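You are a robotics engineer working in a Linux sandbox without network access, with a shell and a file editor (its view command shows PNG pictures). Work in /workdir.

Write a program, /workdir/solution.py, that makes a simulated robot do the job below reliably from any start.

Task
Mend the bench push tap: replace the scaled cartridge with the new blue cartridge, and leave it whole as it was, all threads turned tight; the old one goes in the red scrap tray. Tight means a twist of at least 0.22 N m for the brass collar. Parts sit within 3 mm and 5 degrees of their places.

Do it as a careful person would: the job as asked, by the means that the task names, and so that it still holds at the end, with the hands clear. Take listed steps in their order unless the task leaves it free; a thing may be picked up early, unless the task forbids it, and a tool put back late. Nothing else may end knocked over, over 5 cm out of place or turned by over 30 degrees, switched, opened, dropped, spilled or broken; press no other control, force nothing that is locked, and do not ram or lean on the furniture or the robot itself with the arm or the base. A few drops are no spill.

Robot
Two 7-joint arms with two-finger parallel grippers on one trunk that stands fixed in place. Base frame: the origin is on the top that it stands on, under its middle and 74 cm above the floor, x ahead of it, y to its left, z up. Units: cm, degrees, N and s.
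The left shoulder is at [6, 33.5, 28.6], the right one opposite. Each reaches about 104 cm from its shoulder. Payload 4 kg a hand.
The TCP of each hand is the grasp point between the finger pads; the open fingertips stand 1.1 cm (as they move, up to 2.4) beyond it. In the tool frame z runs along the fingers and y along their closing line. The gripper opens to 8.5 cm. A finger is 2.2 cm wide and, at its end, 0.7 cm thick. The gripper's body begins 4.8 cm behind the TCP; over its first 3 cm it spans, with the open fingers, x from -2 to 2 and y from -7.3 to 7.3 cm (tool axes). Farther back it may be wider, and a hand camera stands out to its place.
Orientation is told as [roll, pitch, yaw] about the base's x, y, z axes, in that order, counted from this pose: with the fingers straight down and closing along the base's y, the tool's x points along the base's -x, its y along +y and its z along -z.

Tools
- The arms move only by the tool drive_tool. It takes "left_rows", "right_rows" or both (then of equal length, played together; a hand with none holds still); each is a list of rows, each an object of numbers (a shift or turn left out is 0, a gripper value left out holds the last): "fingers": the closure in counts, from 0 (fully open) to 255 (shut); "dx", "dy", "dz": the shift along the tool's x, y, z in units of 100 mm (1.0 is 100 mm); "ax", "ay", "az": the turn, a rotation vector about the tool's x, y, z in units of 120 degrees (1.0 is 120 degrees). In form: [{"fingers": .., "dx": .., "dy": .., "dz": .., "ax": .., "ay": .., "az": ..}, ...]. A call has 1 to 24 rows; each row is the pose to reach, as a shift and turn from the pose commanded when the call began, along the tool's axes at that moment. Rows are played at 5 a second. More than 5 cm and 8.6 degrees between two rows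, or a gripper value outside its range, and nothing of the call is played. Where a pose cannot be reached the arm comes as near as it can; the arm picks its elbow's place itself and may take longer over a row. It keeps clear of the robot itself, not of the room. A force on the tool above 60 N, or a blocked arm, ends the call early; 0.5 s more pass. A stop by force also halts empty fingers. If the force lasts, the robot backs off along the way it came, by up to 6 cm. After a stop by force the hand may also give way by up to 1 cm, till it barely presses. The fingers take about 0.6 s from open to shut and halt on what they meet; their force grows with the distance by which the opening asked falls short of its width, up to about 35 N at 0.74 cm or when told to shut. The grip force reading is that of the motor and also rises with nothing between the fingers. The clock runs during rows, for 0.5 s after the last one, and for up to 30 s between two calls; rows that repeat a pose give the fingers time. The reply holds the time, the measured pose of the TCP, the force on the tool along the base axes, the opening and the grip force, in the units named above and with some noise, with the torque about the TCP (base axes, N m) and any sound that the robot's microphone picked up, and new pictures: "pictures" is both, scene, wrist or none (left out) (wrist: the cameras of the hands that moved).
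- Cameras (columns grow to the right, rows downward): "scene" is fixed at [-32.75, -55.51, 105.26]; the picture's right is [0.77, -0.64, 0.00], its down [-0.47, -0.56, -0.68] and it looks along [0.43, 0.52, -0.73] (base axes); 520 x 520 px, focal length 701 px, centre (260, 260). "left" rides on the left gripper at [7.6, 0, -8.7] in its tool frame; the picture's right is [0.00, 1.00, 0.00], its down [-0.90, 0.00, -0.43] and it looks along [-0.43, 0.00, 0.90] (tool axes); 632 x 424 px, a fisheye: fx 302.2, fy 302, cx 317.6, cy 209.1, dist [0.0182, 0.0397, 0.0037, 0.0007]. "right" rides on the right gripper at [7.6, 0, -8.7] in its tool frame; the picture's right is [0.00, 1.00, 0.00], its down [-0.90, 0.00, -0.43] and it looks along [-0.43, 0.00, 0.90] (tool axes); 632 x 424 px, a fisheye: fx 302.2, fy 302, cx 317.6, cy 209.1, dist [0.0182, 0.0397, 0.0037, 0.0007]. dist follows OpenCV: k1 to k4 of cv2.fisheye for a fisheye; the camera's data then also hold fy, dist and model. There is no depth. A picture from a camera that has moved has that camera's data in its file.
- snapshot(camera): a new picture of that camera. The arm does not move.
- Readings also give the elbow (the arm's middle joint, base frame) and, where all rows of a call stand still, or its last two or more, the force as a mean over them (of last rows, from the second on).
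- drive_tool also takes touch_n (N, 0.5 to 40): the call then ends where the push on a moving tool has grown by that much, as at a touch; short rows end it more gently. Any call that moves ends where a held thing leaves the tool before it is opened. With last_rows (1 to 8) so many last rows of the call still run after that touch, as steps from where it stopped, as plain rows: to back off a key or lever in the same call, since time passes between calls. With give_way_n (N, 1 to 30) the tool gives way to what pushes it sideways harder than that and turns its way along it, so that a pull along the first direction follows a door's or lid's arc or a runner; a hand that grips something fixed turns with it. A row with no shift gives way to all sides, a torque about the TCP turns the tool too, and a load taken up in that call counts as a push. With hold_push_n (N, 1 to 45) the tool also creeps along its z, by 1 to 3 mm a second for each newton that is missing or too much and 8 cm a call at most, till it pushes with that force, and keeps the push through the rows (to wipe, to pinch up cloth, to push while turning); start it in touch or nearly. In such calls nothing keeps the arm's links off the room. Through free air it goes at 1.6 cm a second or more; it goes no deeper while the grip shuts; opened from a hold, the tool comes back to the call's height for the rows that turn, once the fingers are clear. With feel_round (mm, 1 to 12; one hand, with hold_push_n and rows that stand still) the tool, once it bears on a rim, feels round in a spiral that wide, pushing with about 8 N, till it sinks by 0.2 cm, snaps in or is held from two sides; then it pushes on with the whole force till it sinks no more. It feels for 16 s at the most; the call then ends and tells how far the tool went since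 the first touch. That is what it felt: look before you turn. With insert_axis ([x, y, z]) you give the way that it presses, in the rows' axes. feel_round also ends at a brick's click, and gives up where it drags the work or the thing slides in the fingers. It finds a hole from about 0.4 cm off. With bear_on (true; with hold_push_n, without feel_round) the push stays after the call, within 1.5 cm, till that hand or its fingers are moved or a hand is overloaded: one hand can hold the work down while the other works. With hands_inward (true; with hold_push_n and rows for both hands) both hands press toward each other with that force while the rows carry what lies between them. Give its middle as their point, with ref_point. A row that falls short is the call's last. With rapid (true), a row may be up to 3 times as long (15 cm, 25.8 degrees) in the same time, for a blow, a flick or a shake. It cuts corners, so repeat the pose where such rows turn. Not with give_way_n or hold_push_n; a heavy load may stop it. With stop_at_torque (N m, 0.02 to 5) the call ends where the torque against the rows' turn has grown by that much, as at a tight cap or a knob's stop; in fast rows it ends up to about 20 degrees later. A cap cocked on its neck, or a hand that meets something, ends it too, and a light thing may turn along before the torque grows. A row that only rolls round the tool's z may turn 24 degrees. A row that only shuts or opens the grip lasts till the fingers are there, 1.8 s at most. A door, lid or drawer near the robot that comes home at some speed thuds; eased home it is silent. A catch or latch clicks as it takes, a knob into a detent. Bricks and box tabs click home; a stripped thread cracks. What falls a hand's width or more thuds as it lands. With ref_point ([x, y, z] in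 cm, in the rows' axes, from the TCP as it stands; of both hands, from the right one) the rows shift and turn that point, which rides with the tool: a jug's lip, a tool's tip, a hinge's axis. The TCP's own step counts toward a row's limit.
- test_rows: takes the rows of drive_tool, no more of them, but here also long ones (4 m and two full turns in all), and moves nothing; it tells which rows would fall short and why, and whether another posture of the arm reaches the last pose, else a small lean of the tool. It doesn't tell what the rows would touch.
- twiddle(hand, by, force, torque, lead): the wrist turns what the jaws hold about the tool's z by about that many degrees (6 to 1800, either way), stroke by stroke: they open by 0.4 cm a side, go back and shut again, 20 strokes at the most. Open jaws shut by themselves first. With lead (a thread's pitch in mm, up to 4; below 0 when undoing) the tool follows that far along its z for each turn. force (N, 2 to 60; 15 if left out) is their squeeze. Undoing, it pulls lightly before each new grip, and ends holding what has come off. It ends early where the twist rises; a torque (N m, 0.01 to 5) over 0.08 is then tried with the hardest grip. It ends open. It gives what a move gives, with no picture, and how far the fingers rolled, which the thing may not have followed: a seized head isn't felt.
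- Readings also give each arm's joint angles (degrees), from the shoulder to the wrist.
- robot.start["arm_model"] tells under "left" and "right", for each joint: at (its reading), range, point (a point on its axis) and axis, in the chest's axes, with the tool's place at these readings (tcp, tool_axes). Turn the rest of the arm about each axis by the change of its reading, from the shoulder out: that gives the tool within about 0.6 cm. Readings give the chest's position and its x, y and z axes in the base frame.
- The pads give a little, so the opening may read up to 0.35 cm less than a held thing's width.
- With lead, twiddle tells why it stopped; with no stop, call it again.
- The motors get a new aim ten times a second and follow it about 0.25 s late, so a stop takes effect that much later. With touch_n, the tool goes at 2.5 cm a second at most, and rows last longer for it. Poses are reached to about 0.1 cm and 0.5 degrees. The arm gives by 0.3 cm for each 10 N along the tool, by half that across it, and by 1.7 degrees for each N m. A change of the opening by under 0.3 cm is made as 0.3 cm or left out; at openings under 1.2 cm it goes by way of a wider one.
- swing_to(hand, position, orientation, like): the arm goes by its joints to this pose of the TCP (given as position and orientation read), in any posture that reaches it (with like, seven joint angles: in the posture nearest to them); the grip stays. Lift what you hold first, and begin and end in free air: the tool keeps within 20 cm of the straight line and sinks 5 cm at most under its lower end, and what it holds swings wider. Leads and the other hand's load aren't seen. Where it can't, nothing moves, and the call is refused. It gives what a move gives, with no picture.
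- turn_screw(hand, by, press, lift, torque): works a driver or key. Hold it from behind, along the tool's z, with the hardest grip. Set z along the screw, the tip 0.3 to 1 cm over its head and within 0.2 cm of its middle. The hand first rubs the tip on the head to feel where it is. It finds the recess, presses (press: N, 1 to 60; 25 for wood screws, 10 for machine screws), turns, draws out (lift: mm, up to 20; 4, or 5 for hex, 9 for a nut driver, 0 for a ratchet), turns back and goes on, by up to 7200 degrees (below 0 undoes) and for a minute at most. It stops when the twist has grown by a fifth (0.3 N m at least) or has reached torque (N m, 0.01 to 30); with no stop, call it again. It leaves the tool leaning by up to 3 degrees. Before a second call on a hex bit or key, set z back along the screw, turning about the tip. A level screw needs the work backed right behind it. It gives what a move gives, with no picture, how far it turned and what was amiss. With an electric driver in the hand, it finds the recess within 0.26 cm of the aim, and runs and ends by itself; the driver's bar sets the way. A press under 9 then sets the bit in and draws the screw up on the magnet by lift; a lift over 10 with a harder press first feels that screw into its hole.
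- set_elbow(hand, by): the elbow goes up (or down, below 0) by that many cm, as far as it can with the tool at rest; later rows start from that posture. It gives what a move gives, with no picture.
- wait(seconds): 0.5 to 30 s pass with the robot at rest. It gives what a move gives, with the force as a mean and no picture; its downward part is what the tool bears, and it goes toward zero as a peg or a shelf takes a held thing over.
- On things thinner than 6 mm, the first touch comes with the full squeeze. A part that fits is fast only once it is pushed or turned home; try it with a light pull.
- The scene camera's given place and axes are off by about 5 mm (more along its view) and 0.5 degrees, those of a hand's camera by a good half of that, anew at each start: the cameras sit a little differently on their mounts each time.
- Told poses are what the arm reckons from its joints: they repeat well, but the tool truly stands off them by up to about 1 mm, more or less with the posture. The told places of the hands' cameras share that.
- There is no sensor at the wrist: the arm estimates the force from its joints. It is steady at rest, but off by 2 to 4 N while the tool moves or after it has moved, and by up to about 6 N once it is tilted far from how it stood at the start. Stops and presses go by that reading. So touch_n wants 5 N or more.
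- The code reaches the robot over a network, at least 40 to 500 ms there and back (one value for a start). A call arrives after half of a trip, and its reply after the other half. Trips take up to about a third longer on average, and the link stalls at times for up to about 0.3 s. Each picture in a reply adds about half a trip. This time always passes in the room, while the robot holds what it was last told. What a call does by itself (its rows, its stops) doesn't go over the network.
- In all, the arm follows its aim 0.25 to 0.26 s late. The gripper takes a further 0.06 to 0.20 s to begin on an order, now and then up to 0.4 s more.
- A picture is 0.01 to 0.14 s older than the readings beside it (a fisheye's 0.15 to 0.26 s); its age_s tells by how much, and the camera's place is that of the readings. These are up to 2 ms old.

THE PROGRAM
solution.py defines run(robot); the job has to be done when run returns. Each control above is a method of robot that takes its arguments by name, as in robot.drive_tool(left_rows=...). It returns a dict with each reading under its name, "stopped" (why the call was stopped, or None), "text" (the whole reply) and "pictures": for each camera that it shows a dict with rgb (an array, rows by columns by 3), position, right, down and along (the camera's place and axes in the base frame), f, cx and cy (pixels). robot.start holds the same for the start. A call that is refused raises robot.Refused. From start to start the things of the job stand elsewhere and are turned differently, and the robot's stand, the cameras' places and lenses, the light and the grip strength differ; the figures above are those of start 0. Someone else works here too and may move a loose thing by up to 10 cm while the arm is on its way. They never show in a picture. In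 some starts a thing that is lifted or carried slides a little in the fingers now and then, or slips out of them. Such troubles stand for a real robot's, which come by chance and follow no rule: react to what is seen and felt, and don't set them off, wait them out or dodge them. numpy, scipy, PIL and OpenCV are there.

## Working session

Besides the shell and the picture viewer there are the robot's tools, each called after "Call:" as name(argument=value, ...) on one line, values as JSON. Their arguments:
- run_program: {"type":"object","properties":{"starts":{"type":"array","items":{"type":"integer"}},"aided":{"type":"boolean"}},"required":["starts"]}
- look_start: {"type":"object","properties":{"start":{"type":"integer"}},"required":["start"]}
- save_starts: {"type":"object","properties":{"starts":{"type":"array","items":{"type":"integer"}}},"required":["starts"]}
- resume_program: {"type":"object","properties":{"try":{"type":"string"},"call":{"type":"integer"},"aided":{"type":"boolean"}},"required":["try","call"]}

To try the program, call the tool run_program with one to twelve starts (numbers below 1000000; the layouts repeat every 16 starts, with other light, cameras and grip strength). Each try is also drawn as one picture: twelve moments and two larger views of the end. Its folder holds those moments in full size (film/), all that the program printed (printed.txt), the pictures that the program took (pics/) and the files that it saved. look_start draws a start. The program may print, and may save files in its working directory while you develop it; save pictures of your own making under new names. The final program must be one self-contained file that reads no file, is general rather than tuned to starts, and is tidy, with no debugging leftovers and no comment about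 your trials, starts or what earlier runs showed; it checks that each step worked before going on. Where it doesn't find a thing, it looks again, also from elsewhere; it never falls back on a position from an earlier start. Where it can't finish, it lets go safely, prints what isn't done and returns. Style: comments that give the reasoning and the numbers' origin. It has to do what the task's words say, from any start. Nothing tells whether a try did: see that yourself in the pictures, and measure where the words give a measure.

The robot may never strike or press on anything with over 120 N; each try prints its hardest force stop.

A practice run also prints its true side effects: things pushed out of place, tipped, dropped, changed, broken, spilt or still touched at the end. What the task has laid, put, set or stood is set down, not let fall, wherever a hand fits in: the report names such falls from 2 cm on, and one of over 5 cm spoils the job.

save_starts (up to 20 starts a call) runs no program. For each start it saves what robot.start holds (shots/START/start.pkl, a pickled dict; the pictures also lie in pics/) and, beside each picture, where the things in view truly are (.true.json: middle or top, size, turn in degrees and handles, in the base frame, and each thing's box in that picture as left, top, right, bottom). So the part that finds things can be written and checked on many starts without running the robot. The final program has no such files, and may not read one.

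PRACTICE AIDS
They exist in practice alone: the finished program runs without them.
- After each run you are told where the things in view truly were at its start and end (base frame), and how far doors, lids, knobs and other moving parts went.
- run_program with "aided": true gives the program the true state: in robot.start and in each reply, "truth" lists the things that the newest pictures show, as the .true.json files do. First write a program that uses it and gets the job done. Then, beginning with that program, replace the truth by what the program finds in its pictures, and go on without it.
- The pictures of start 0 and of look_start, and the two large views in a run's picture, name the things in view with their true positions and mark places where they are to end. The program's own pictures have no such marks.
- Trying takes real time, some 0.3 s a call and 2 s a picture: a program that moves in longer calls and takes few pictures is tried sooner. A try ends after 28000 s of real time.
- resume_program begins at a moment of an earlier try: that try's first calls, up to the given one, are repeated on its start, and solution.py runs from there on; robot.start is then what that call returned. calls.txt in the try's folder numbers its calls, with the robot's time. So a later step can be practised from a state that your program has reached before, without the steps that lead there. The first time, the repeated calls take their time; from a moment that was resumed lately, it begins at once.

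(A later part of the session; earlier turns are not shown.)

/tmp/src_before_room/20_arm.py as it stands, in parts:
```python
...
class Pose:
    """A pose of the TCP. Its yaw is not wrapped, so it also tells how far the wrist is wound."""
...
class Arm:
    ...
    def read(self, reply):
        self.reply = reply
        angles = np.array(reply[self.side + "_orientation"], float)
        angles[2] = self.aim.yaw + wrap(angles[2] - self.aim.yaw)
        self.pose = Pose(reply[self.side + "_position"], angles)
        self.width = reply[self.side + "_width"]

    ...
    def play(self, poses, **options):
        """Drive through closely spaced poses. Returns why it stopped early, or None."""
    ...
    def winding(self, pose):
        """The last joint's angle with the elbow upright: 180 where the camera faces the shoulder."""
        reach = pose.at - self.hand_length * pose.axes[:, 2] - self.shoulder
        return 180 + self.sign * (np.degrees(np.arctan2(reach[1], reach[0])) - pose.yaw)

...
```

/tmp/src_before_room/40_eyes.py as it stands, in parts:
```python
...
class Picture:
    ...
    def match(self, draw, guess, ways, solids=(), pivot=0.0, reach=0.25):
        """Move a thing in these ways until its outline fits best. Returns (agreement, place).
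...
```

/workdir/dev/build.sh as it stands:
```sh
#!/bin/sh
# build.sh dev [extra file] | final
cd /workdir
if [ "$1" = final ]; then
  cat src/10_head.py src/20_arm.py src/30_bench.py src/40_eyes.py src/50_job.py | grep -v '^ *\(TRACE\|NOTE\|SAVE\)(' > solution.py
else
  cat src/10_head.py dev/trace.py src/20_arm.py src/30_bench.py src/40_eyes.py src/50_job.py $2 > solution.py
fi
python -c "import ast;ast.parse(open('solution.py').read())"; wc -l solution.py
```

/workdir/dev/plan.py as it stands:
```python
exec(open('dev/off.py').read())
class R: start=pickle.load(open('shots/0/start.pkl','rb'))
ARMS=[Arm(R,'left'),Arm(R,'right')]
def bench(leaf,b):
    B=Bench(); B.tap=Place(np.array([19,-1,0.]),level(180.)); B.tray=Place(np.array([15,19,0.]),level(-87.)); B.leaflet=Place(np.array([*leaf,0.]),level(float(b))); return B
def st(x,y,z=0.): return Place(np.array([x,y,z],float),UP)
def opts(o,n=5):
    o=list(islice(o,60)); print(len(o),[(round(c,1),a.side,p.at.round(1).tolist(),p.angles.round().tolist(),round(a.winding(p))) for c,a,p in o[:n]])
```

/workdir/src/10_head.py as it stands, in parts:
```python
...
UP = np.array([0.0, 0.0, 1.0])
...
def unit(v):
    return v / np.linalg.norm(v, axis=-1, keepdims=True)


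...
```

Call:
run_program(starts=[240,243,244,245,246,247,248,249], aided=true)

```text
start 240: the program ran to its end; ended at 1354 s after 729 calls; force stops 0; side effects: none; picture: runs/034_start240/film.png
truly, at the start (base frame, cm): blue cartridge middle [13.8, -15.9, 3.2], turned -1.0 degrees; chrome push cap middle [19.0, -1.0, 12.1], turned -90.0 degrees; scrap top [15.0, 19.0, 0.4], turned -87.0 degrees; push tap leaflet middle [35.1, -3.4, 13.3], turned -96.0 degrees; red scrap tray middle [15.0, 19.0, 1.6], turned -87.0 degrees
truly, at the end (base frame, cm): blue cartridge middle [15.9, -14.0, 3.2], turned -7.0 degrees; brass collar middle [15.0, -22.0, 1.1], turned -107.0 degrees; chrome push cap middle [6.8, -13.1, 2.6], turned -119.0 degrees; scaled cartridge middle [19.0, -1.0, 10.6], turned -90.0 degrees; scrap top [15.0, 19.0, 0.4], turned -87.0 degrees; dispenser tank body middle [18.5, -51.0, 7.6], turned -90.0 degrees; dispenser leaflet middle [38.9, -66.0, 13.3], turned -90.0 degrees
brass collar ([11.4, -11.7, 1.1], 180) ok
blue cartridge ([9.7, -10.6, 1.5], 84) ok
chrome cap ([1.6, -10.4, 2.6], 180) ok
brass collar ([5.9, -5.2, 1.1], 0) ok

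start 243: the program ran to its end; ended at 845 s after 522 calls; force stops 0; side effects: none; picture: runs/034_start243/film.png
truly, at the start (base frame, cm): blue cartridge middle [9.4, -8.1, 3.2], turned -117.0 degrees; chrome push cap middle [19.0, -1.0, 12.1], turned -90.0 degrees; scrap top [15.0, 19.0, 0.4], turned -87.0 degrees; push tap leaflet middle [37.5, -10.5, 13.3], turned -85.0 degrees; red scrap tray middle [15.0, 19.0, 1.6], turned -87.0 degrees
truly, at the end (base frame, cm): blue cartridge middle [8.0, -10.0, 3.2], turned 100.0 degrees; brass collar middle [19.0, -1.0, 10.7], turned -90.0 degrees; chrome push cap middle [19.5, -14.5, 2.6], turned 124.0 degrees; scaled cartridge middle [19.0, -1.0, 10.6], turned -90.0 degrees; scrap top [15.0, 19.0, 0.4], turned -87.0 degrees; dispenser tank body middle [18.5, -51.0, 7.6], turned -90.0 degrees; dispenser leaflet middle [38.9, -66.0, 13.3], turned -90.0 degrees
blue cartridge ([8.8, -9.0, 1.5], 84) ok
The chrome cap: the arm did not arrive (stopped in row 15 (left hand): the arm was blocked (upper arm on something outside); the commanded pose is now the measured one).
chrome cap ([17.2, -19.3, 2.6], 180) ok
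blue cartridge ([15.2, -11.8, 1.5], 84) ok
chrome cap ([14.1, -6.6, 2.9], 9) ok

start 244: the program ran to its end; ended at 1389 s after 609 calls; force stops 0; side effects: none; picture: runs/034_start244/film.png
truly, at the start (base frame, cm): blue cartridge middle [8.7, -16.7, 3.2], turned -111.0 degrees; chrome push cap middle [19.0, -1.0, 12.1], turned -90.0 degrees; scrap top [15.0, 19.0, 0.4], turned -87.0 degrees; push tap leaflet middle [36.5, 2.7, 13.3], turned -85.0 degrees; red scrap tray middle [15.0, 19.0, 1.6], turned -87.0 degrees
truly, at the end (base frame, cm): blue cartridge middle [5.7, -12.1, 3.2], turned -34.0 degrees; brass collar middle [19.9, -24.0, 1.1], turned 4.0 degrees; chrome push cap middle [9.6, -5.5, 2.4], turned -34.0 degrees; scaled cartridge middle [19.0, -1.0, 10.6], turned -91.0 degrees; scrap top [15.0, 19.0, 0.4], turned -87.0 degrees; dispenser tank body middle [18.5, -51.0, 7.6], turned -90.0 degrees; dispenser leaflet middle [38.9, -66.0, 13.3], turned -90.0 degrees
brass collar ([19.7, -7.6, 1.5], 15) ok
blue cartridge ([8.3, -4.6, 1.5], 84) ok
chrome cap ([7.9, -4.4, 2.4], 90) FAILED the chrome cap could not be gripped

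start 245: the program ran to its end; ended at 1172 s after 630 calls; force stops 0; side effects: none; picture: runs/034_start245/film.png
truly, at the start (base frame, cm): blue cartridge middle [9.1, -9.0, 3.2], turned -17.0 degrees; chrome push cap middle [19.0, -1.0, 12.1], turned -90.0 degrees; scrap top [15.0, 19.0, 0.4], turned -87.0 degrees; push tap leaflet middle [35.0, -7.0, 13.3], turned -96.0 degrees; red scrap tray middle [15.0, 19.0, 1.6], turned -87.0 degrees
truly, at the end (base frame, cm): blue cartridge middle [7.0, -10.0, 3.2], turned -115.0 degrees; brass collar middle [19.0, -1.0, 10.7], turned -90.0 degrees; chrome push cap middle [15.9, -14.0, 2.6], turned -93.0 degrees; scaled cartridge middle [19.0, -1.0, 10.6], turned -90.0 degrees; scrap top [15.0, 19.0, 0.4], turned -87.0 degrees; dispenser tank body middle [18.5, -51.0, 7.6], turned -90.0 degrees; dispenser leaflet middle [38.9, -66.0, 13.3], turned -90.0 degrees
blue cartridge ([19.6, -30.6, 1.5], 84) ok
chrome cap ([12.5, -11.4, 2.4], 90) ok
blue cartridge ([19.5, -11.8, 1.5], 84) ok
chrome cap ([7.4, -14.8, 2.6], 180) ok

start 246: the program ran to its end; ended at 4416 s after 1435 calls; force stops 0; side effects: none; picture: runs/034_start246/film.png
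truly, at the start (base frame, cm): blue cartridge middle [7.9, -6.6, 3.2], turned 40.0 degrees; chrome push cap middle [19.0, -1.0, 12.1], turned -90.0 degrees; scrap top [15.0, 19.0, 0.4], turned -87.0 degrees; push tap leaflet middle [38.7, -10.5, 13.3], turned -87.0 degrees
truly, at the end (base frame, cm): blue cartridge middle [27.9, 16.8, 3.2], turned 37.0 degrees; brass collar middle [9.2, -15.3, 1.1], turned 79.0 degrees; chrome push cap middle [31.7, -42.0, 2.4], turned 113.0 degrees; scaled cartridge middle [19.1, -1.0, 10.6], turned -80.0 degrees; scrap top [15.0, 19.0, 0.4], turned -87.0 degrees; dispenser tank body middle [18.5, -51.0, 7.6], turned -90.0 degrees; dispenser leaflet middle [38.9, -66.0, 13.3], turned -90.0 degrees
truly, parts that move: teal mailer right lid wing turns from 90 (shut) to 0 (open) degrees: 0 at the start, 0 to 0 on the way, 0 at the end
The brass collar: it slipped out of the fingers.
brass collar ([18.7, -6.2, 1.7], 0) ok
blue cartridge ([12.0, -4.4, 3.2], 0) ok
The chrome cap: the arm did not arrive (out of reach).
The chrome cap: the chrome cap was not found.
The chrome cap: the chrome cap was not found.
The chrome cap: the chrome cap was not found.
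The chrome cap: the chrome cap was not found.
The chrome cap: the chrome cap was not found.
The chrome cap: the chrome cap was not found.
The chrome cap: the chrome cap was not found.
chrome cap ([31.7, -42.0, 2.4], 90) FAILED the chrome cap kept going wrong

start 247: the program ran to its end; ended at 1163 s after 525 calls; force stops 0; side effects: none; picture: runs/034_start247/film.png
truly, at the start (base frame, cm): blue cartridge middle [5.7, -14.3, 3.2], turned -110.0 degrees; chrome push cap middle [19.0, -1.0, 12.1], turned -90.0 degrees; scrap top [15.0, 19.0, 0.4], turned -87.0 degrees; push tap leaflet middle [39.7, -8.3, 13.3], turned -90.0 degrees; red scrap tray middle [15.0, 19.0, 1.6], turned -87.0 degrees
truly, at the end (base frame, cm): blue cartridge middle [8.0, -10.2, 3.2], turned -30.0 degrees; brass collar middle [28.1, 20.0, 1.1], turned 50.0 degrees; chrome push cap middle [14.9, -19.3, 2.4], turned 70.0 degrees; scaled cartridge middle [19.0, -1.0, 10.6], turned -91.0 degrees; scrap top [15.0, 19.0, 0.4], turned -87.0 degrees; dispenser tank body middle [18.5, -51.0, 7.6], turned -90.0 degrees; dispenser leaflet middle [38.9, -66.0, 13.3], turned -90.0 degrees
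brass collar ([18.0, -10.4, 1.1], 0) ok
blue cartridge ([14.7, -8.4, 3.2], 0) ok
The chrome cap: the arm did not arrive (out of reach).
The chrome cap: the arm did not arrive (out of reach).
chrome cap ([6.8, -5.9, 2.6], 180) FAILED the chrome cap could not be gripped

start 248: the program ran to its end; ended at 1467 s after 700 calls; force stops 1, the hardest at 60 N; side effects: none; picture: runs/034_start248/film.png
truly, at the start (base frame, cm): blue cartridge middle [9.0, -21.2, 3.2], turned 67.0 degrees; chrome push cap middle [19.0, -1.0, 12.1], turned -90.0 degrees; scrap top [15.0, 19.0, 0.4], turned -87.0 degrees; push tap leaflet middle [34.7, -9.3, 13.3], turned -91.0 degrees; red scrap tray middle [15.0, 19.0, 1.6], turned -87.0 degrees
truly, at the end (base frame, cm): brass collar middle [5.9, -12.0, 1.1], turned 98.0 degrees; chrome push cap middle [15.9, -14.0, 2.6], turned 105.0 degrees; scaled cartridge middle [19.0, -1.0, 10.6], turned -90.0 degrees; scrap top [15.0, 19.0, 0.4], turned -87.0 degrees; dispenser tank body middle [18.5, -51.0, 7.6], turned -90.0 degrees; dispenser leaflet middle [38.9, -66.0, 13.3], turned -90.0 degrees
brass collar ([12.0, -11.7, 1.1], 0) ok
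blue cartridge ([7.5, -4.7, 1.5], 84) ok
chrome cap ([2.9, -16.7, 2.4], 90) ok
brass collar ([6.8, -17.8, 1.1], 180) ok

start 249: the program ran to its end; ended at 2132 s after 1016 calls; force stops 0; side effects: none; picture: runs/034_start249/film.png
truly, at the start (base frame, cm): blue cartridge middle [22.5, -22.9, 3.2], turned 146.0 degrees; chrome push cap middle [19.0, -1.0, 12.1], turned -90.0 degrees; scrap top [15.0, 19.0, 0.4], turned -87.0 degrees; push tap leaflet middle [38.0, -10.3, 13.3], turned -91.0 degrees; dispenser tank body middle [18.5, -51.0, 7.6], turned -90.0 degrees; tank hood middle [18.5, -40.5, 1.7], turned -86.0 degrees
truly, at the end (base frame, cm): blue cartridge middle [28.0, 17.9, 3.2], turned -155.0 degrees; brass collar middle [7.5, 0.3, 1.1], turned 135.0 degrees; chrome push cap middle [19.1, -13.8, 2.6], turned -85.0 degrees; scaled cartridge middle [19.0, -1.0, 10.6], turned -90.0 degrees; scrap top [14.9, 19.5, 0.4], turned -89.0 degrees; dispenser tank body middle [18.5, -51.0, 7.6], turned -90.0 degrees; dispenser leaflet middle [38.9, -66.0, 13.3], turned -90.0 degrees
The brass collar: it slipped out of the fingers.
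The brass collar: it slipped out of the fingers.
brass collar ([15.0, 9.8, 1.1], 180) ok
blue cartridge ([15.0, -5.9, 3.8], 0) ok
The chrome cap: it slipped out of the fingers.
chrome cap ([16.5, -10.6, 2.6], 0) ok
brass collar ([7.5, 0.3, 1.1], 0) FAILED the brass collar could not be gripped
```

```bash
cd /workdir; echo == 243; grep -a -B9 -A3 'upper arm' runs/034_start243/log.txt | grep -av 'tray shows' | cut -c1-250 | head -30; echo == 248; grep -a -B8 -A6 'force on\|above 60\|60 N' runs/034_start248/log.txt | cut -c1-250 | head -40
```

```text
== 243
   shot 54 grasp_at {'blue': ([8.0, -10.0, 3.2], 0), 'brass': ([19.0, -1.0, 10.7], 0), 'chrome': ([17.2, -19.3, 2.6], 180), 'scaled': ([19.0, -1.0, 10.6], 0)}
   note still chrome cap 0.17 <[17.13, -19.44, 5.1] t180 b0>
 357.7 l fingers  [16.58, -19.33, 3.74] [0.1, -40.1, -2.8] F [-0.3, 2.4, -2.1] Tz 0.03 w 4.8 g 33.4 j7 29.8 ez 43.82  
 359.1 l play  [16.58, -19.37, 5.3] [0.0, -40.1, -2.8] F [-1.5, 2.4, -7.1] Tz -0.11 w 4.8 g 32.6 j7 30.9 ez 44.99  
 360.5 l play  [16.6, -19.33, 11.28] [0.0, -40.0, -2.7] F [-1.0, 1.6, -5.4] Tz -0.02 w 4.8 g 32.8 j7 35.4 ez 48.71  
   shot 55 follow_load {'blue': ([8.0, -10.0, 3.2], 0), 'brass': ([19.0, -1.0, 10.7], 0), 'chrome': ([17.2, -19.4, 10.1], 180), 'scaled': ([19.0, -1.0, 10.6], 0)}
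   note load 0.27 <[-1.42, 0.0, -0.57] t40 b-0> <[17.3, -19.37, 12.59] t180 b87>
   note set down left [8.2, -18.97, 3.12] [0.0, 49.9, 1.31]
 377.0 l play  [8.12, -18.98, 34.62] [0.0, 7.1, 1.0] F [-0.5, 0.8, -1.4] Tz -0.05 w 4.8 g 33.0 j7 61.7 ez 56.39  
 381.7 l play  [8.75, -19.36, 12.26] [-1.7, 47.8, -0.3] F [0.1, -3.3, 0.2] Tz -0.57 w 4.8 g 32.6 j7 79.5 ez 33.81 stopped in row 15 (left hand): the arm was blocked (upper arm on somet ['the left upper arm leant on something, up to 65 N', 'hardest pr
   note MISHAP the arm did not arrive (stopped in row 15 (left hand): the arm was blocked (upper arm on something outside); the commanded pose is now the measured one)
   note set down left [8.16, -19.28, 3.12] [0.0, 49.9, -13.69]
 397.4 l play  [8.21, -19.31, 34.68] [0.0, 7.2, -13.7] F [0.9, -0.4, -1.2] Tz -0.18 w 4.8 g 32.6 j7 78.1 ez 56.2  ['hardest press of base, trunk or arm so far: 65 N', 'stops so far: 1']
 401.0 l play  [8.08, -19.33, 10.75] [0.0, 49.5, -13.9] F [0.0, -2.5, 1.5] Tz -0.38 w 4.8 g 32.2 j7 93.1 ez 31.79  ['the left upper arm leant on something, up to 10 N', 'hardest press of base, trunk or arm so far: 65 N', 'stops so far: 1']
   shot 56 follow_load {'blue': ([8.0, -10.0, 3.2], 0), 'brass': ([19.0, -1.0, 10.7], 0), 'chrome': ([7.0, -19.0, 10.0], 90), 'scaled': ([19.0, -1.0, 10.6], 0)}
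   note load 0.36 <[-1.79, 0.0, -0.31] t40 b0> <[9.45, -19.63, 9.51] t90 b166>
   note still blue cartridge 0.56 <[8.07, -10.17, 0.0] t0 b0>
 404.1 l play  [8.1, -19.29, 6.12] [0.1, 49.7, -13.6] F [0.3, -2.4, 1.5] Tz -0.43 w 4.8 g 33.1 j7 95.1 ez 28.69  ['the left upper arm leant on something, up to 51 N', 'hardest press of base, trunk or arm so far: 65 N', 'stops so far: 1']
 406.1 l play {'touch_n': 6.0} [8.18, -19.37, 3.05] [0.0, 49.8, -13.7] F [0.3, -2.0, 7.5] Tz -0.41 w 4.8 g 32.8 j7 97.3 ez 26.89  ['the left upper arm leant on something, up to 5 N', 'hardest press of base, trunk or arm so far: 65 N', 'stops so far: 
   shot 57 follow_load {'blue': ([8.0, -10.0, 3.2], 0), 'brass': ([19.0, -1.0, 10.7], 0), 'chrome': ([7.0, -19.1, 2.4], 90), 'scaled': ([19.0, -1.0, 10.6], 0)}
   note load 0.28 <[-1.86, 0.0, -0.16] t41 b-0> <[9.47, -19.69, 1.73] t89 b166>
 410.0 l fingers 6.8 [8.1, -19.28, 2.94] [0.1, 49.8, -13.6] F [1.9, -3.0, 1.8] Tz -0.51 w 6.88 g 0.1 j7 97.2 ez 26.89  ['hardest press of base, trunk or arm so far: 65 N', 'stops so far: 1']
== 248
   shot 21 follow_load {'blue': ([9.0, -21.2, 3.2], 0), 'brass': ([19.0, -1.0, 10.7], 0), 'chrome': ([19.0, -0.9, 19.5], 0), 'scaled': ([19.0, -1.0, 10.6], 0)}
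   note load 0.51 <[0.12, 0.0, 3.61] t179 b-180> <[18.97, -0.96, 16.94] t1 b46>
   note set down left [16.03, -13.98, 3.61] [0.0, -1.25, 41.86]
 140.8 l play  [15.98, -13.99, 11.08] [0.1, -1.1, 41.9] F [-1.3, 0.9, 1.0] Tz 0.09 w 4.73 g 32.6 j7 87.1 ez 59.99  
   shot 22 follow_load {'blue': ([9.0, -21.2, 3.2], 0), 'brass': ([19.0, -1.0, 10.7], 0), 'chrome': ([15.9, -14.0, 10.1], 1), 'scaled': ([19.0, -1.0, 10.6], 0)}
   note load 0.45 <[0.04, 0.0, 3.52] t180 b180> <[15.98, -13.95, 7.6] t1 b-133>
   note tray shows 0.5
 143.9 l play  [16.11, -13.95, 6.01] [-0.1, -0.1, 41.9] F [-1.3, -0.7, 0.3] Tz 0.07 w 4.73 g 33.2 j7 91.5 ez 58.0  
 146.2 l play {'touch_n': 6.0} [16.06, -13.93, 3.57] [0.0, -0.1, 41.9] F [0.1, -0.1, 0.9] Tz 0.15 w 4.73 g 33.2 j7 93.1 ez 56.7 stopped in row 7 (left hand): the force on the tool changed by as much 
   shot 23 follow_load {'blue': ([9.0, -21.2, 3.2], 0), 'chrome': ([16.0, -14.0, 2.6], 0)}
   note load 0.51 <[0.11, -0.0, 3.67] t178 b180> <[15.98, -14.01, -0.1] t1 b42>
 149.3 l fingers 6.73 [16.06, -13.94, 3.56] [0.0, -0.1, 41.9] F [0.1, -0.3, 0.2] Tz 0.15 w 6.73 g 0.0 j7 93.1 ez 56.7  
 150.6 l play  [15.99, -13.92, 11.06] [0.0, -0.1, 41.9] F [-0.4, -0.2, -0.3] Tz 0.07 w 6.73 g 0.0 j7 89.1 ez 60.09  
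   shot 24 let_go {'blue': ([9.0, -21.2, 3.2], 0), 'brass': ([19.0, -1.0, 10.7], 0), 'chrome': ([16.0, -14.0, 2.6], 0)}
   note still chrome cap 0.85 <[16.0, -13.9, 0.0] t0 b0>
--
   note set down left [5.93, -11.98, 2.04] [0.0, -0.61, -15.03]
 277.4 l play  [5.94, -12.03, 11.94] [0.0, -0.7, -14.7] F [-0.5, -0.2, 0.6] Tz 0.12 w 3.91 g 32.5 j7 131.5 ez 62.19  
 278.4 l play  [5.96, -12.0, 9.52] [0.0, -0.7, -14.7] F [-0.1, 0.1, 0.0] Tz 0.01 w 3.91 g 33.2 j7 133.2 ez 61.29  
   shot 28 follow_load {'blue': ([9.0, -21.2, 3.2], 0), 'brass': ([6.0, -12.0, 8.5], 1), 'chrome': ([16.0, -14.0, 2.6], 0)}
   note load 0.52 <[-0.04, 0.0, 2.07] t180 b180> <[6.01, -12.02, 7.42] t0 b165>
   note tray shows 0.32
   note still blue cartridge 0.49 <[9.06, -21.16, 0.0] t0 b0>
 281.5 l play  [6.0, -12.0, 4.48] [0.1, -0.4, -14.8] F [-1.6, 0.0, -0.8] Tz 0.05 w 3.91 g 32.5 j7 133.8 ez 59.41  
 283.6 l play {'touch_n': 6.0} [6.05, -12.0, 2.28] [0.0, -0.3, -14.7] F [-0.5, 0.1, 0.8] Tz 0.16 w 3.91 g 32.8 j7 134.1 ez 58.4 stopped in row 7 (left hand): the force on the tool changed by as much 
   shot 29 follow_load {'blue': ([9.0, -21.2, 3.2], 0), 'brass': ([6.1, -12.0, 1.3], 0), 'chrome': ([16.0, -14.0, 2.6], 0), 'scaled': ([19.0, -1.0, 10.6], 0)}
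   note load 0.61 <[-0.03, 0.0, 2.04] t179 b180> <[6.08, -12.02, 0.24] t0 b-15>
 286.9 l fingers 5.91 [6.04, -12.01, 2.28] [0.0, -0.3, -14.8] F [-0.7, -0.1, 0.3] Tz 0.14 w 5.95 g 0.1 j7 134.0 ez 58.4  
 288.3 l play  [5.99, -12.0, 9.78] [0.0, -0.3, -14.7] F [-0.5, -0.9, -0.8] Tz 0.03 w 5.95 g 0.1 j7 129.8 ez 62.0  
   shot 30 let_go {'blue': ([9.0, -21.2, 3.2], 0), 'brass': ([6.1, -12.0, 1.1], 0), 'chrome': ([16.0, -14.0, 2.6], 0)}
   note still brass collar 0.62 <[6.15, -11.93, 0.0] t0 b0>
--
   note set down left [5.93, -11.98, 2.49] [0.0, -0.31, -15.03]
 364.8 l play  [5.95, -11.94, 9.99] [0.0, -0.2, -15.1] F [0.1, 1.2, -1.7] Tz 0.02 w 4.05 g 32.9 j7 129.5 ez 62.19  
   shot 39 follow_load {'blue': ([9.0, -21.2, 3.2], 0), 'brass': ([6.0, -11.9, 8.7], 0), 'chrome': ([16.0, -14.0, 2.6], 0)}
   note load 0.54 <[-0.07, 0.0, 2.41] t180 b-0> <[6.02, -11.96, 7.58] t0 b165>
   note tray shows 0.33
   note still blue cartridge 0.54 <[9.12, -21.13, 0.0] t0 b0>
   note still chrome cap 0.59 <[16.09, -13.87, 0.0] t0 b0>
 367.9 l play  [5.87, -11.94, 4.89] [-0.1, -0.2, -15.1] F [0.6, 0.2, 0.6] Tz 0.04 w 4.05 g 32.9 j7 131.7 ez 60.01  
```

```bash
cd /workdir; echo == 247; awk '/dropped on purpose/{c++} c>=3' runs/034_start247/log.txt | grep -a '^ *note\|out of reach' | grep -av 'tray shows\|still blue\|still brass' | cut -c1-200 | head -90
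```

```text
== 247
   note MISHAP dropped on purpose [6.8, -5.9, 2.6] 180
   note seek chrome cap 0.54 <[6.93, -5.84, 5.1] t180 b0>
   note want chrome cap <[6.93, -5.84, 5.1] t180 b0>
   note chosen left [7.29, -6.45, 3.77] [0.0, -40.0, 121.13]
   note still chrome cap 0.48 <[6.9, -5.94, 5.1] t180 b0>
   note still chrome cap 0.27 <[4.44, 5.13, 2.4] t90 b40>
   note want chrome cap <[4.44, 5.13, 2.4] t90 b40>
   note chosen right [7.25, 7.46, 3.25] [0.0, -40.0, -140.36]
   note still chrome cap 0.04 <[3.96, 5.74, 2.4] t90 b21>
   note seek chrome cap 0.54 <[6.74, -5.78, 5.1] t180 b0>
   note want chrome cap <[6.74, -5.78, 5.1] t180 b0>
   note chosen left [7.11, -6.39, 3.77] [0.0, -40.0, 120.87]
   note still chrome cap 0.46 <[6.9, -6.0, 5.1] t180 b0>
   note still chrome cap 0.27 <[5.45, 2.23, 2.4] t90 b42>
   note want chrome cap <[5.45, 2.23, 2.4] t90 b42>
   note seek chrome cap 0.53 <[6.77, -5.81, 5.1] t180 b0>
   note want chrome cap <[6.77, -5.81, 5.1] t180 b0>
   note chosen left [7.14, -6.42, 3.77] [0.0, -40.0, 120.91]
   note still chrome cap 0.46 <[6.93, -6.0, 5.1] t180 b0>
   note still chrome cap 0.08 <[7.34, -7.44, 5.1] t180 b0>
   note load 0.16 <[-1.45, -0.0, -0.57] t40 b0> <[6.9, -5.97, 12.61] t180 b31>
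   note set down left [16.11, -19.41, 3.14] [0.0, 49.9, -20.44]
   note load 0.35 <[-2.06, 0.0, -0.05] t40 b-0> <[17.33, -19.88, 9.14] t90 b160>
   note load 0.29 <[-2.12, 0.0, -0.01] t41 b-0> <[17.36, -19.91, 1.73] t89 b159>
   note still chrome cap 0.23 <[17.64, -20.1, 2.4] t90 b159>
   note want chrome cap <[17.64, -20.1, 2.4] t90 b159>
   note chosen right [14.11, -18.78, 3.11] [0.0, 50.0, -200.52]
   note still chrome cap 0.68 <[12.84, -18.24, 2.4] t90 b-21>
   note want chrome cap <[12.84, -18.24, 2.4] t90 b-21>
   note chosen right [16.23, -19.57, 3.25] [0.0, -40.0, -201.43]
   note still chrome cap 0.58 <[17.03, -19.96, 2.4] t90 b161>
   note want chrome cap <[17.03, -19.96, 2.4] t90 b161>
   note chosen left [13.59, -18.77, 3.25] [0.0, -40.0, -19.2]
 842.9 l play  [13.57, -18.77, 10.76] [0.0, -16.2, -19.3] F [-0.3, -1.2, 1.5] Tz 0.03 w 6.78 g 0.0 j7 122.0 ez 59.89  ["left hand out of reach, approached as far as the arm can: row 16 (row 16: the ar
   note MISHAP the arm did not arrive (out of reach)
   note seek chrome cap 0.37 <[17.38, -20.04, 2.4] t90 b160>
   note seek chrome cap 0.35 <[12.93, -18.31, 2.4] t90 b-21>
   note seek chrome cap 0.42 <[17.42, -19.94, 2.4] t90 b161>
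   note want chrome cap <[17.42, -19.94, 2.4] t90 b161>
   note chosen left [13.87, -18.7, 3.11] [0.0, 50.0, 160.8]
 903.5 l play  [13.93, -18.7, 10.55] [0.2, 17.4, 161.1] F [0.1, -0.9, 2.3] Tz 0.04 w 6.78 g 0.1 j7 -61.0 ez 60.01  ["left hand out of reach, approached as far as the arm can: row 7 (row 7: the arm wou
   note MISHAP the arm did not arrive (out of reach)
   note seek chrome cap 0.38 <[17.44, -20.05, 2.4] t90 b160>
   note seek chrome cap 0.33 <[12.8, -18.23, 2.4] t90 b-22>
   note seek chrome cap 0.43 <[17.44, -19.98, 2.4] t90 b160>
   note want chrome cap <[17.44, -19.98, 2.4] t90 b160>
   note chosen right [13.9, -18.69, 3.11] [0.0, 50.0, -200.0]
   note still chrome cap 0.32 <[17.68, -20.09, 2.4] t90 b160>
   note still chrome cap 0.63 <[12.87, -18.48, 2.4] t90 b-20>
   note want chrome cap <[12.87, -18.48, 2.4] t90 b-20>
   note chosen right [16.3, -19.7, 3.25] [0.0, -40.0, -199.55]
   note still chrome cap 0.57 <[17.04, -19.97, 2.4] t90 b161>
   note want chrome cap <[17.04, -19.97, 2.4] t90 b161>
   note chosen right [13.47, -18.76, 3.11] [0.0, 50.0, -198.75]
   note still chrome cap 0.36 <[17.76, -20.1, 2.4] t90 b160>
   note want chrome cap <[17.76, -20.1, 2.4] t90 b160>
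   note chosen right [14.22, -18.8, 3.11] [0.0, 50.0, -200.09]
   note still chrome cap 0.64 <[12.81, -18.24, 2.4] t90 b-21>
   note want chrome cap <[12.81, -18.24, 2.4] t90 b-21>
   note chosen right [16.2, -19.57, 3.25] [0.0, -40.0, -201.43]
   note still chrome cap 0.59 <[17.0, -19.96, 2.4] t90 b161>
   note want chrome cap <[17.0, -19.96, 2.4] t90 b161>
   note chosen right [13.44, -18.72, 3.11] [0.0, 50.0, -199.2]
   note still chrome cap 0.37 <[17.76, -20.13, 2.4] t90 b160>
   note want chrome cap <[17.76, -20.13, 2.4] t90 b160>
   note chosen right [14.23, -18.84, 3.11] [0.0, 50.0, -200.09]
   note still chrome cap 0.62 <[12.88, -18.28, 2.4] t90 b-21>
   note want chrome cap <[12.88, -18.28, 2.4] t90 b-21>
   note chosen right [16.29, -19.56, 3.25] [0.0, -40.0, -200.54]
   note still chrome cap 0.59 <[17.05, -20.01, 2.4] t90 b160>
```

```bash
cd /workdir; grep -a -c 'leant on' runs/*/log.txt | grep -v ':0'; grep -a -h 'leant on' runs/0[23]*/log.txt | sed 's/ F .* j7/ j7/' | cut -c1-210 | head -20; echo; grep -a 'stopped in' runs/034_start248/log.txt | grep -av 'changed by\|torque against\|twist' | cut -c1-330; sed -n 1,60p dev/trace.py
```

```text
runs/031_start220/log.txt:4
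runs/034_start240/log.txt:4
runs/034_start243/log.txt:4
runs/034_start247/log.txt:2
runs/034_start248/log.txt:1
 286.4 l play  [14.14, -17.75, 6.62] [-1.1, 48.3, 21.8] j7 60.8 ez 27.99  ['the left forearm leant on something, up to 27 N']
 288.6 l play {'touch_n': 6.0} [14.71, -18.16, 4.69] [-3.3, 47.1, 19.8] j7 62.8 ez 27.5 stopped in row 7 (left hand): the arm was blocked (forearm on somethin ['the left forearm leant on something, up to 71 N',
 291.2 l play  [14.03, -17.45, 10.9] [0.7, 48.9, 23.2] j7 59.6 ez 31.2  ['the left forearm leant on something, up to 26 N', 'hardest press of base, trunk or arm so far: 71 N', 'stops so far: 1']
 305.3 l play {'touch_n': 6.0} [15.03, -17.33, 3.23] [0.1, 50.7, -20.8] j7 108.7 ez 26.09 stopped in row 7 (left hand): the force on the tool changed by as much ['the left upper arm leant on something, up to 5 
 545.6 l play  [3.15, 16.32, 9.82] [-0.2, 49.4, 158.0] j7 -22.7 ez 5.2  ['the left forearm leant on something, up to 24 N']
 548.3 l play  [3.12, 16.3, 9.03] [0.2, 48.4, 159.2] j7 -24.5 ez 5.4 stopped in row 2 (left hand): the arm was blocked (forearm on somethin ['the left forearm leant on something, up to 54 N', 'hardest press of 
 550.0 l play {'touch_n': 6.0} [2.89, 16.32, 7.29] [0.6, 47.5, 160.2] j7 -30.8 ez 6.38 stopped in row 5 (left hand): the arm was blocked; the commanded pose  ['the left forearm leant on something, up to 61 N', 
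 998.2 l play {'touch_n': 8.0} [6.18, -17.28, 3.21] [-0.2, -39.9, 162.7] j7 -90.8 ez 29.81  ['the left upper arm leant on something, up to 32 N', 'hardest press of base, trunk or arm so far: 54 N', 'stops so fa
 381.7 l play  [8.75, -19.36, 12.26] [-1.7, 47.8, -0.3] j7 79.5 ez 33.81 stopped in row 15 (left hand): the arm was blocked (upper arm on somet ['the left upper arm leant on something, up to 65 N', 'hardest pre
 401.0 l play  [8.08, -19.33, 10.75] [0.0, 49.5, -13.9] j7 93.1 ez 31.79  ['the left upper arm leant on something, up to 10 N', 'hardest press of base, trunk or arm so far: 65 N', 'stops so far: 1']
 404.1 l play  [8.1, -19.29, 6.12] [0.1, 49.7, -13.6] j7 95.1 ez 28.69  ['the left upper arm leant on something, up to 51 N', 'hardest press of base, trunk or arm so far: 65 N', 'stops so far: 1']
 406.1 l play {'touch_n': 6.0} [8.18, -19.37, 3.05] [0.0, 49.8, -13.7] j7 97.3 ez 26.89  ['the left upper arm leant on something, up to 5 N', 'hardest press of base, trunk or arm so far: 65 N', 'stops so far: 1
 743.5 l play {'touch_n': 6.0} [16.08, -19.42, 3.35] [-0.4, 49.9, -20.9] j7 150.8 ez 37.42  ['the left forearm leant on something, up to 6 N']
 745.8 l fingers 6.74 [16.08, -19.37, 3.13] [0.3, 49.8, -20.3] j7 150.5 ez 37.3  ['the left forearm leant on something, up to 5 N']
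1386.8 l play {'touch_n': 8.0} [4.17, -17.4, 2.91] [-0.2, -40.0, 162.6] j7 -93.4 ez 28.88  ['the left upper arm leant on something, up to 53 N', 'hardest press of base, trunk or arm so far: 53 N', 'stops so far



import pickle as _pickle, sys as _sys
_LOG = open('log.txt', 'w', buffering=1)
def _p(*a): print(*a, file=_LOG)
_SHOTS = [0]
def _truth(r):
    return {t['name'].split()[0]: (t['centre'], t['tilt']) for t in r.get('truth') or [] if t['name'] in ('brass collar', 'scaled cartridge', 'blue cartridge', 'chrome push cap')}
def TRACE(arm, what, more=None):
    r, h = arm.reply, arm.side
    extra = [l[:150] for l in r['text'].split('\n') if not l.startswith(('left_', 'right_', 'chest', 'clock', 'truth', 'pictures', 'right joints', 'left joints', 'stopped'))]
    _p(f"{r['clock']:6.1f} {h[0]} {what} {more or ''}", r[h + '_position'], np.round(arm.pose.angles, 1).tolist(), 'F', r[h + '_wrist_force'], 'Tz', r[h + '_ft_torque'][2], 'w', arm.width, 'g', r[h + '_grip_force'], 'j7', r[h + '_joint angles'][6], 'ez', r[h + '_elbow'][2], (r['stopped'] or '')[:70], extra or '')
def SAVE(arm, r):
    _SHOTS[0] += 1; tag = _sys._getframe(2).f_code.co_name
    _pickle.dump(dict(pic=r['pictures'][arm.side], at=arm.pose.at, angles=arm.pose.angles, side=arm.side, width=arm.width, tag=tag, held=arm.held and arm.held.name, truth=r.get('truth'), cal=arm.camera_error), open(f'v{_SHOTS[0]:03d}.pkl', 'wb'))
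    _p(f'   shot {_SHOTS[0]} {tag}', _truth(r))
def _f(x):
    if isinstance(x, tuple): return ' '.join(map(_f, x))
    if isinstance(x, Place): return f'<{np.round(x.foot, 2).tolist()} t{x.tilt:.0f} b{bearing_of(x.axis):.0f}>'
    if isinstance(x, (np.ndarray, float, np.floating)): return str(np.round(np.float64(x), 2).tolist())
    return str(x)
def NOTE(*a):
    _p('   note', _f(a))
```

```bash
cd /workdir; cat > /tmp/ez.py <<'E'
import re,glob,collections
import numpy as np
rows=[]
for f in glob.glob('runs/03[0-4]_*/log.txt')+glob.glob('runs/027_*/log.txt'):
    for l in open(f,errors='ignore'):
        m=re.match(r'\s*[\d.]+ ([lr]) play.*?\[([^\]]*)\] \[([^\]]*)\] F .* j7 (\S+) ez (\S+)',l)
        if m:
            p=[float(x) for x in m.group(2).split(',')]; a=[float(x) for x in m.group(3).split(',')]
            rows.append((m.group(1),*p,*a,float(m.group(4)),float(m.group(5)),f[5:17]))
print(len(rows))
for lo,hi in ((-45,-35),(-35,-15),(-15,15),(15,35),(35,55)):
    z=np.array([r[8] for r in rows if lo<r[5]<=hi]); print(lo,hi,len(z),np.percentile(z,[0,1,5,25,50]).round())
seen=set()
for r in sorted(rows,key=lambda r:r[8])[:400]:
    k=(r[9],r[0],round(r[1]/3),round(r[2]/3),round(r[6]/20))
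    if k not in seen and len(seen)<28: seen.add(k); print(r)
E
python /tmp/ez.py; cat runs/034_start243/calls.txt | sed -n 1,3p
```

```text
11649
-45 -35 552 [15. 22. 30. 45. 50.]
-35 -15 305 [37. 39. 48. 53. 57.]
-15 15 10370 [41. 47. 52. 59. 63.]
15 35 37 [40. 42. 47. 56. 59.]
35 55 385 [ 5.  6. 12. 36. 48.]
('l', 3.15, 16.32, 9.82, -0.2, 49.4, 158.0, -22.7, 5.2, '034_start240')
('r', 18.32, -15.74, 13.77, 0.1, 50.2, -202.2, -12.3, 6.39, '027_start33/')
('l', 1.01, 15.58, 10.16, 0.2, 50.4, 152.9, -28.4, 7.59, '033_start238')
('r', 5.92, -13.86, 10.1, 0.1, 50.3, -163.0, -25.0, 8.2, '033_start242')
('r', 5.53, -12.74, 10.78, -0.3, 50.1, -162.6, -26.1, 10.6, '033_start239')
('r', 14.13, -18.89, 10.62, 0.0, 50.1, -200.5, -34.3, 11.4, '034_start247')
('l', 3.06, 13.36, 4.89, -0.1, 49.7, 159.1, -44.4, 13.5, '034_start240')
('r', 9.75, -13.94, 5.69, 0.3, 48.0, -178.7, -40.3, 13.59, '030_start210')
('r', -0.49, -12.4, 10.32, 0.1, 49.9, -165.8, -44.9, 13.7, '027_start43/')
('r', 5.38, -12.21, 8.16, -0.2, 49.8, -166.1, -38.7, 14.01, '031_start217')
('r', 2.54, -13.77, 2.63, 0.1, -40.0, 9.6, 136.5, 14.9, '027_start43/')
('r', 6.64, -20.55, 11.04, -0.1, -40.3, -17.1, 135.3, 20.6, '031_start216')
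('r', 13.46, -18.75, 10.56, 0.2, 50.2, -199.2, -48.3, 20.8, '034_start247')
('r', 6.0, -12.23, 2.34, -0.1, 49.6, -166.8, -54.4, 21.71, '027_start43/')
('r', 8.32, -17.76, 2.87, 0.1, -40.0, -11.6, 127.8, 22.4, '031_start218')
('l', 3.1, 13.59, 2.94, -0.1, -40.1, 2.8, 122.0, 22.8, '034_start240')
('r', 7.78, -16.34, 2.89, 0.2, -40.2, -10.1, 125.4, 24.42, '030_start33/')
('l', 15.03, -17.33, 3.23, 0.1, 50.7, -20.8, 108.7, 26.09, '031_start220')
('r', 9.39, -18.77, 2.46, 0.1, -39.9, -14.6, 124.7, 26.68, '027_start202')
('l', 2.54, 19.2, 2.77, 0.2, 49.6, 171.3, -75.4, 26.88, '031_start223')
('l', 8.18, -19.37, 3.05, 0.0, 49.8, -13.7, 97.3, 26.89, '034_start243')
('l', 14.71, -18.16, 4.69, -3.3, 47.1, 19.8, 62.8, 27.5, '031_start220')
('l', 5.14, -16.55, 2.91, -0.1, -40.3, 162.4, -94.1, 27.81, '034_start249')
('l', 14.65, -16.5, 3.65, 0.2, 49.1, -35.5, 123.3, 28.79, '034_start243')
('l', 4.17, -17.4, 2.91, -0.2, -40.0, 162.6, -93.4, 28.88, '034_start248')
('l', 3.11, 13.49, 10.45, -0.1, -40.0, 2.8, 124.6, 29.19, '034_start240')
('l', 6.18, -17.28, 3.21, -0.2, -39.9, 162.7, -90.8, 29.81, '034_start240')
('l', 14.6, -16.47, 6.36, -0.3, 49.4, -35.9, 121.7, 30.19, '034_start243')
1 1.8 s drive_tool
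2 4.9 s swing_to
3 6.9 s drive_tool
```

```bash
cd /workdir; sh dev/build.sh final; cat > /tmp/ez2.py <<'E'
exec(open('dev/plan.py').read())
exec(open('/tmp/ez.py').read().split('print(len(rows))')[0])
m=R.start['arm_model']['left']; print(m['range']); P=np.array(m['point']); print(np.linalg.norm(P[3]-P[1]),np.linalg.norm(P[5]-P[3]),ARMS[0].hand_length)
U,F=np.linalg.norm(P[3]-P[1]),np.linalg.norm(P[5]-P[3])
T=[]
for r in rows:
    arm=ARMS[r[0]=='r']; pose=Pose(r[1:4],r[4:7])
    reach=pose.at-arm.hand_length*pose.axes[:,2]-arm.shoulder; d=np.linalg.norm(reach); u=reach/d
    a=(U*U-F*F+d*d)/(2*d); h=np.sqrt(max(U*U-a*a,0)); e=a*u+h*unit(UP-u[2]*u)
    bend=np.degrees(np.arccos(unit(reach-e)@pose.axes[:,2]))
    T.append((bend,e[2]+arm.shoulder[2],r[8],r[5],r[7],arm.winding(pose),d,r[0]=='r',*r[1:4],r[6]))
T=np.array(T); np.save('/tmp/T.npy',T)
for lo in range(0,150,10):
    s=T[(T[:,0]>=lo)&(T[:,0]<lo+10)]
    if len(s): print(lo,len(s),'drop pct',np.percentile(s[:,1]-s[:,2],[50,75,90,99,100]).round(),'ez min',s[:,2].min())
np.set_printoptions(suppress=True,linewidth=150)
s=T[(T[:,1]-T[:,2]>12)]; print('bend ez_up ez lean j7 winding d right x y z yaw'); print(s[np.argsort(s[:,0])][::max(len(s)//36,1)].round())
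E
python /tmp/ez2.py
```

```text
1474 solution.py
[[-175.0, 175.0], [-126.0, 126.0], [-175.0, 175.0], [2.0, 145.0], [-175.0, 175.0], [-117.0, 117.0], [-175.0, 175.0]]
42.07636272303014 31.449236874684257 30.950003231017604
0 15 drop pct [1. 6. 7. 9. 9.] ez min 56.0
10 34 drop pct [1. 3. 5. 9. 9.] ez min 56.99
20 104 drop pct [ 2.  5.  8.  9. 12.] ez min 54.21
30 2589 drop pct [ 2.  8. 10. 24. 43.] ez min 14.9
40 2711 drop pct [ 3.  7.  9. 36. 56.] ez min 5.2
50 2768 drop pct [ 3.  6.  9. 41. 58.] ez min 6.39
60 1027 drop pct [ 3.  4.  7. 14. 41.] ez min 25.5
70 1221 drop pct [ 2.  6. 11. 16. 21.] ez min 27.81
80 303 drop pct [ 2.  6.  9. 21. 21.] ez min 26.89
90 260 drop pct [ 2.  3.  6. 29. 31.] ez min 26.09
100 521 drop pct [ 2.  3.  4. 13. 29.] ez min 27.5
110 92 drop pct [ 2.  2.  4. 17. 21.] ez min 33.0
120 4 drop pct [-2. -2. -1. -1. -1.] ez min 54.9
bend ez_up ez lean j7 winding d right x y z yaw
[[  26.   67.   54.  -10.   -8.   65.   30.    0.   28.   18.    6.   69.]
 [  36.   60.   43.    0.    2.   60.   47.    0.    7.  -13.    4.   32.]
 [  38.   61.   44.    1.    4.   61.   47.    0.    7.  -13.    6.   31.]
 [  39.   59.   16.  -40.  138.   45.   28.    1.    3.  -14.    4.   10.]
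 [  40.   67.   54.   -0.   76.  136.   40.    0.   19.   -1.   12.  -25.]
 [  40.   67.   54.   -0.   76.  136.   40.    0.   19.   -1.   12.  -25.]
 [  40.   67.   54.    0.   77.  136.   40.    0.   19.   -1.   12.  -25.]
 [  40.   53.   33.   50.  -72. -137.   27.    0.    3.   15.    2.  158.]
 [  41.   60.   47.   -0.    9.   60.   49.    0.   16.  -14.    5.   42.]
 [  43.   55.   15.   50.  -50. -137.   28.    0.    1.   16.    4.  152.]
 [  45.   64.   52.    0.  -63.  -11.   47.    0.    5.  -11.   11.  101.]
 [  46.   60.   45.   50.   18.   71.   41.    0.   14.  -19.   11.   53.]
 [  47.   64.   46.    0.   75.  131.   47.    0.   12.  -11.   11.  -33.]
 [  48.   65.   30.  -40.  130.   37.   27.    1.    8.  -18.   10.  -12.]
 [  49.   63.   50.   -0.   12.   60.   51.    0.   16.  -14.   11.   42.]
 [  50.   62.   50.    0.   13.   60.   51.    0.   19.  -14.   11.   45.]
 [  50.   69.   50.    0.   52.  115.   42.    0.   19.   -1.   18.   -4.]
 [  50.   69.   52.    0.   54.  115.   42.    0.   19.   -1.   18.   -4.]
 [  51.   54.   37.   49.   60.   92.   42.    0.    6.  -13.    3.   28.]
 [  52.   62.   21.   50.  -47. -142.   27.    1.   14.  -19.   11. -200.]
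 [  52.   62.   21.   50.  -48. -143.   27.    1.   13.  -19.   11. -199.]
 [  54.   63.   44.   49.  -76. -129.   29.    1.   18.  -14.   11. -198.]
 [  56.   55.   43.    0.   21.   60.   59.    0.   22.  -23.    6.   46.]
 [  58.   61.   21.   49.  -53. -138.   33.    1.   -1.  -12.   10. -166.]
 [  59.   67.   49.    0.   64.  120.   49.    0.   25.   -6.   20.   -4.]
 [  59.   67.   52.    0.   68.  120.   49.    0.   24.   -7.   20.   -5.]
 [  61.   70.   57.   -0.   49.  115.   35.    0.   20.   15.   24.   12.]
 [  68.   67.   54.   -0.   69.  115.   54.    0.    9.  -13.   24.  -21.]
 [  71.   65.   51.   -0.   71.  115.   57.    0.   20.  -15.   24.   -9.]
 [  72.   70.   56.   -0.   60.  115.   48.    0.   20.    0.   30.   -3.]
 [  73.   70.   55.   -0.   57.  115.   49.    0.   20.   -0.   30.   -2.]
 [  73.   70.   57.    0.   62.  116.   49.    0.   20.    0.   30.   -3.]
 [  73.   70.   57.    0.   61.  116.   49.    0.   20.    0.   30.   -3.]
 [  75.   50.   30.  -40.  -94.  -56.   59.    0.    4.  -17.    4.  163.]
 [  81.   53.   32.  -40.  -97.  -54.   59.    0.    5.  -17.   10.  162.]
 [  98.   41.   28.   50.  109.  139.   67.    0.   15.  -17.    4.  -21.]]
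```

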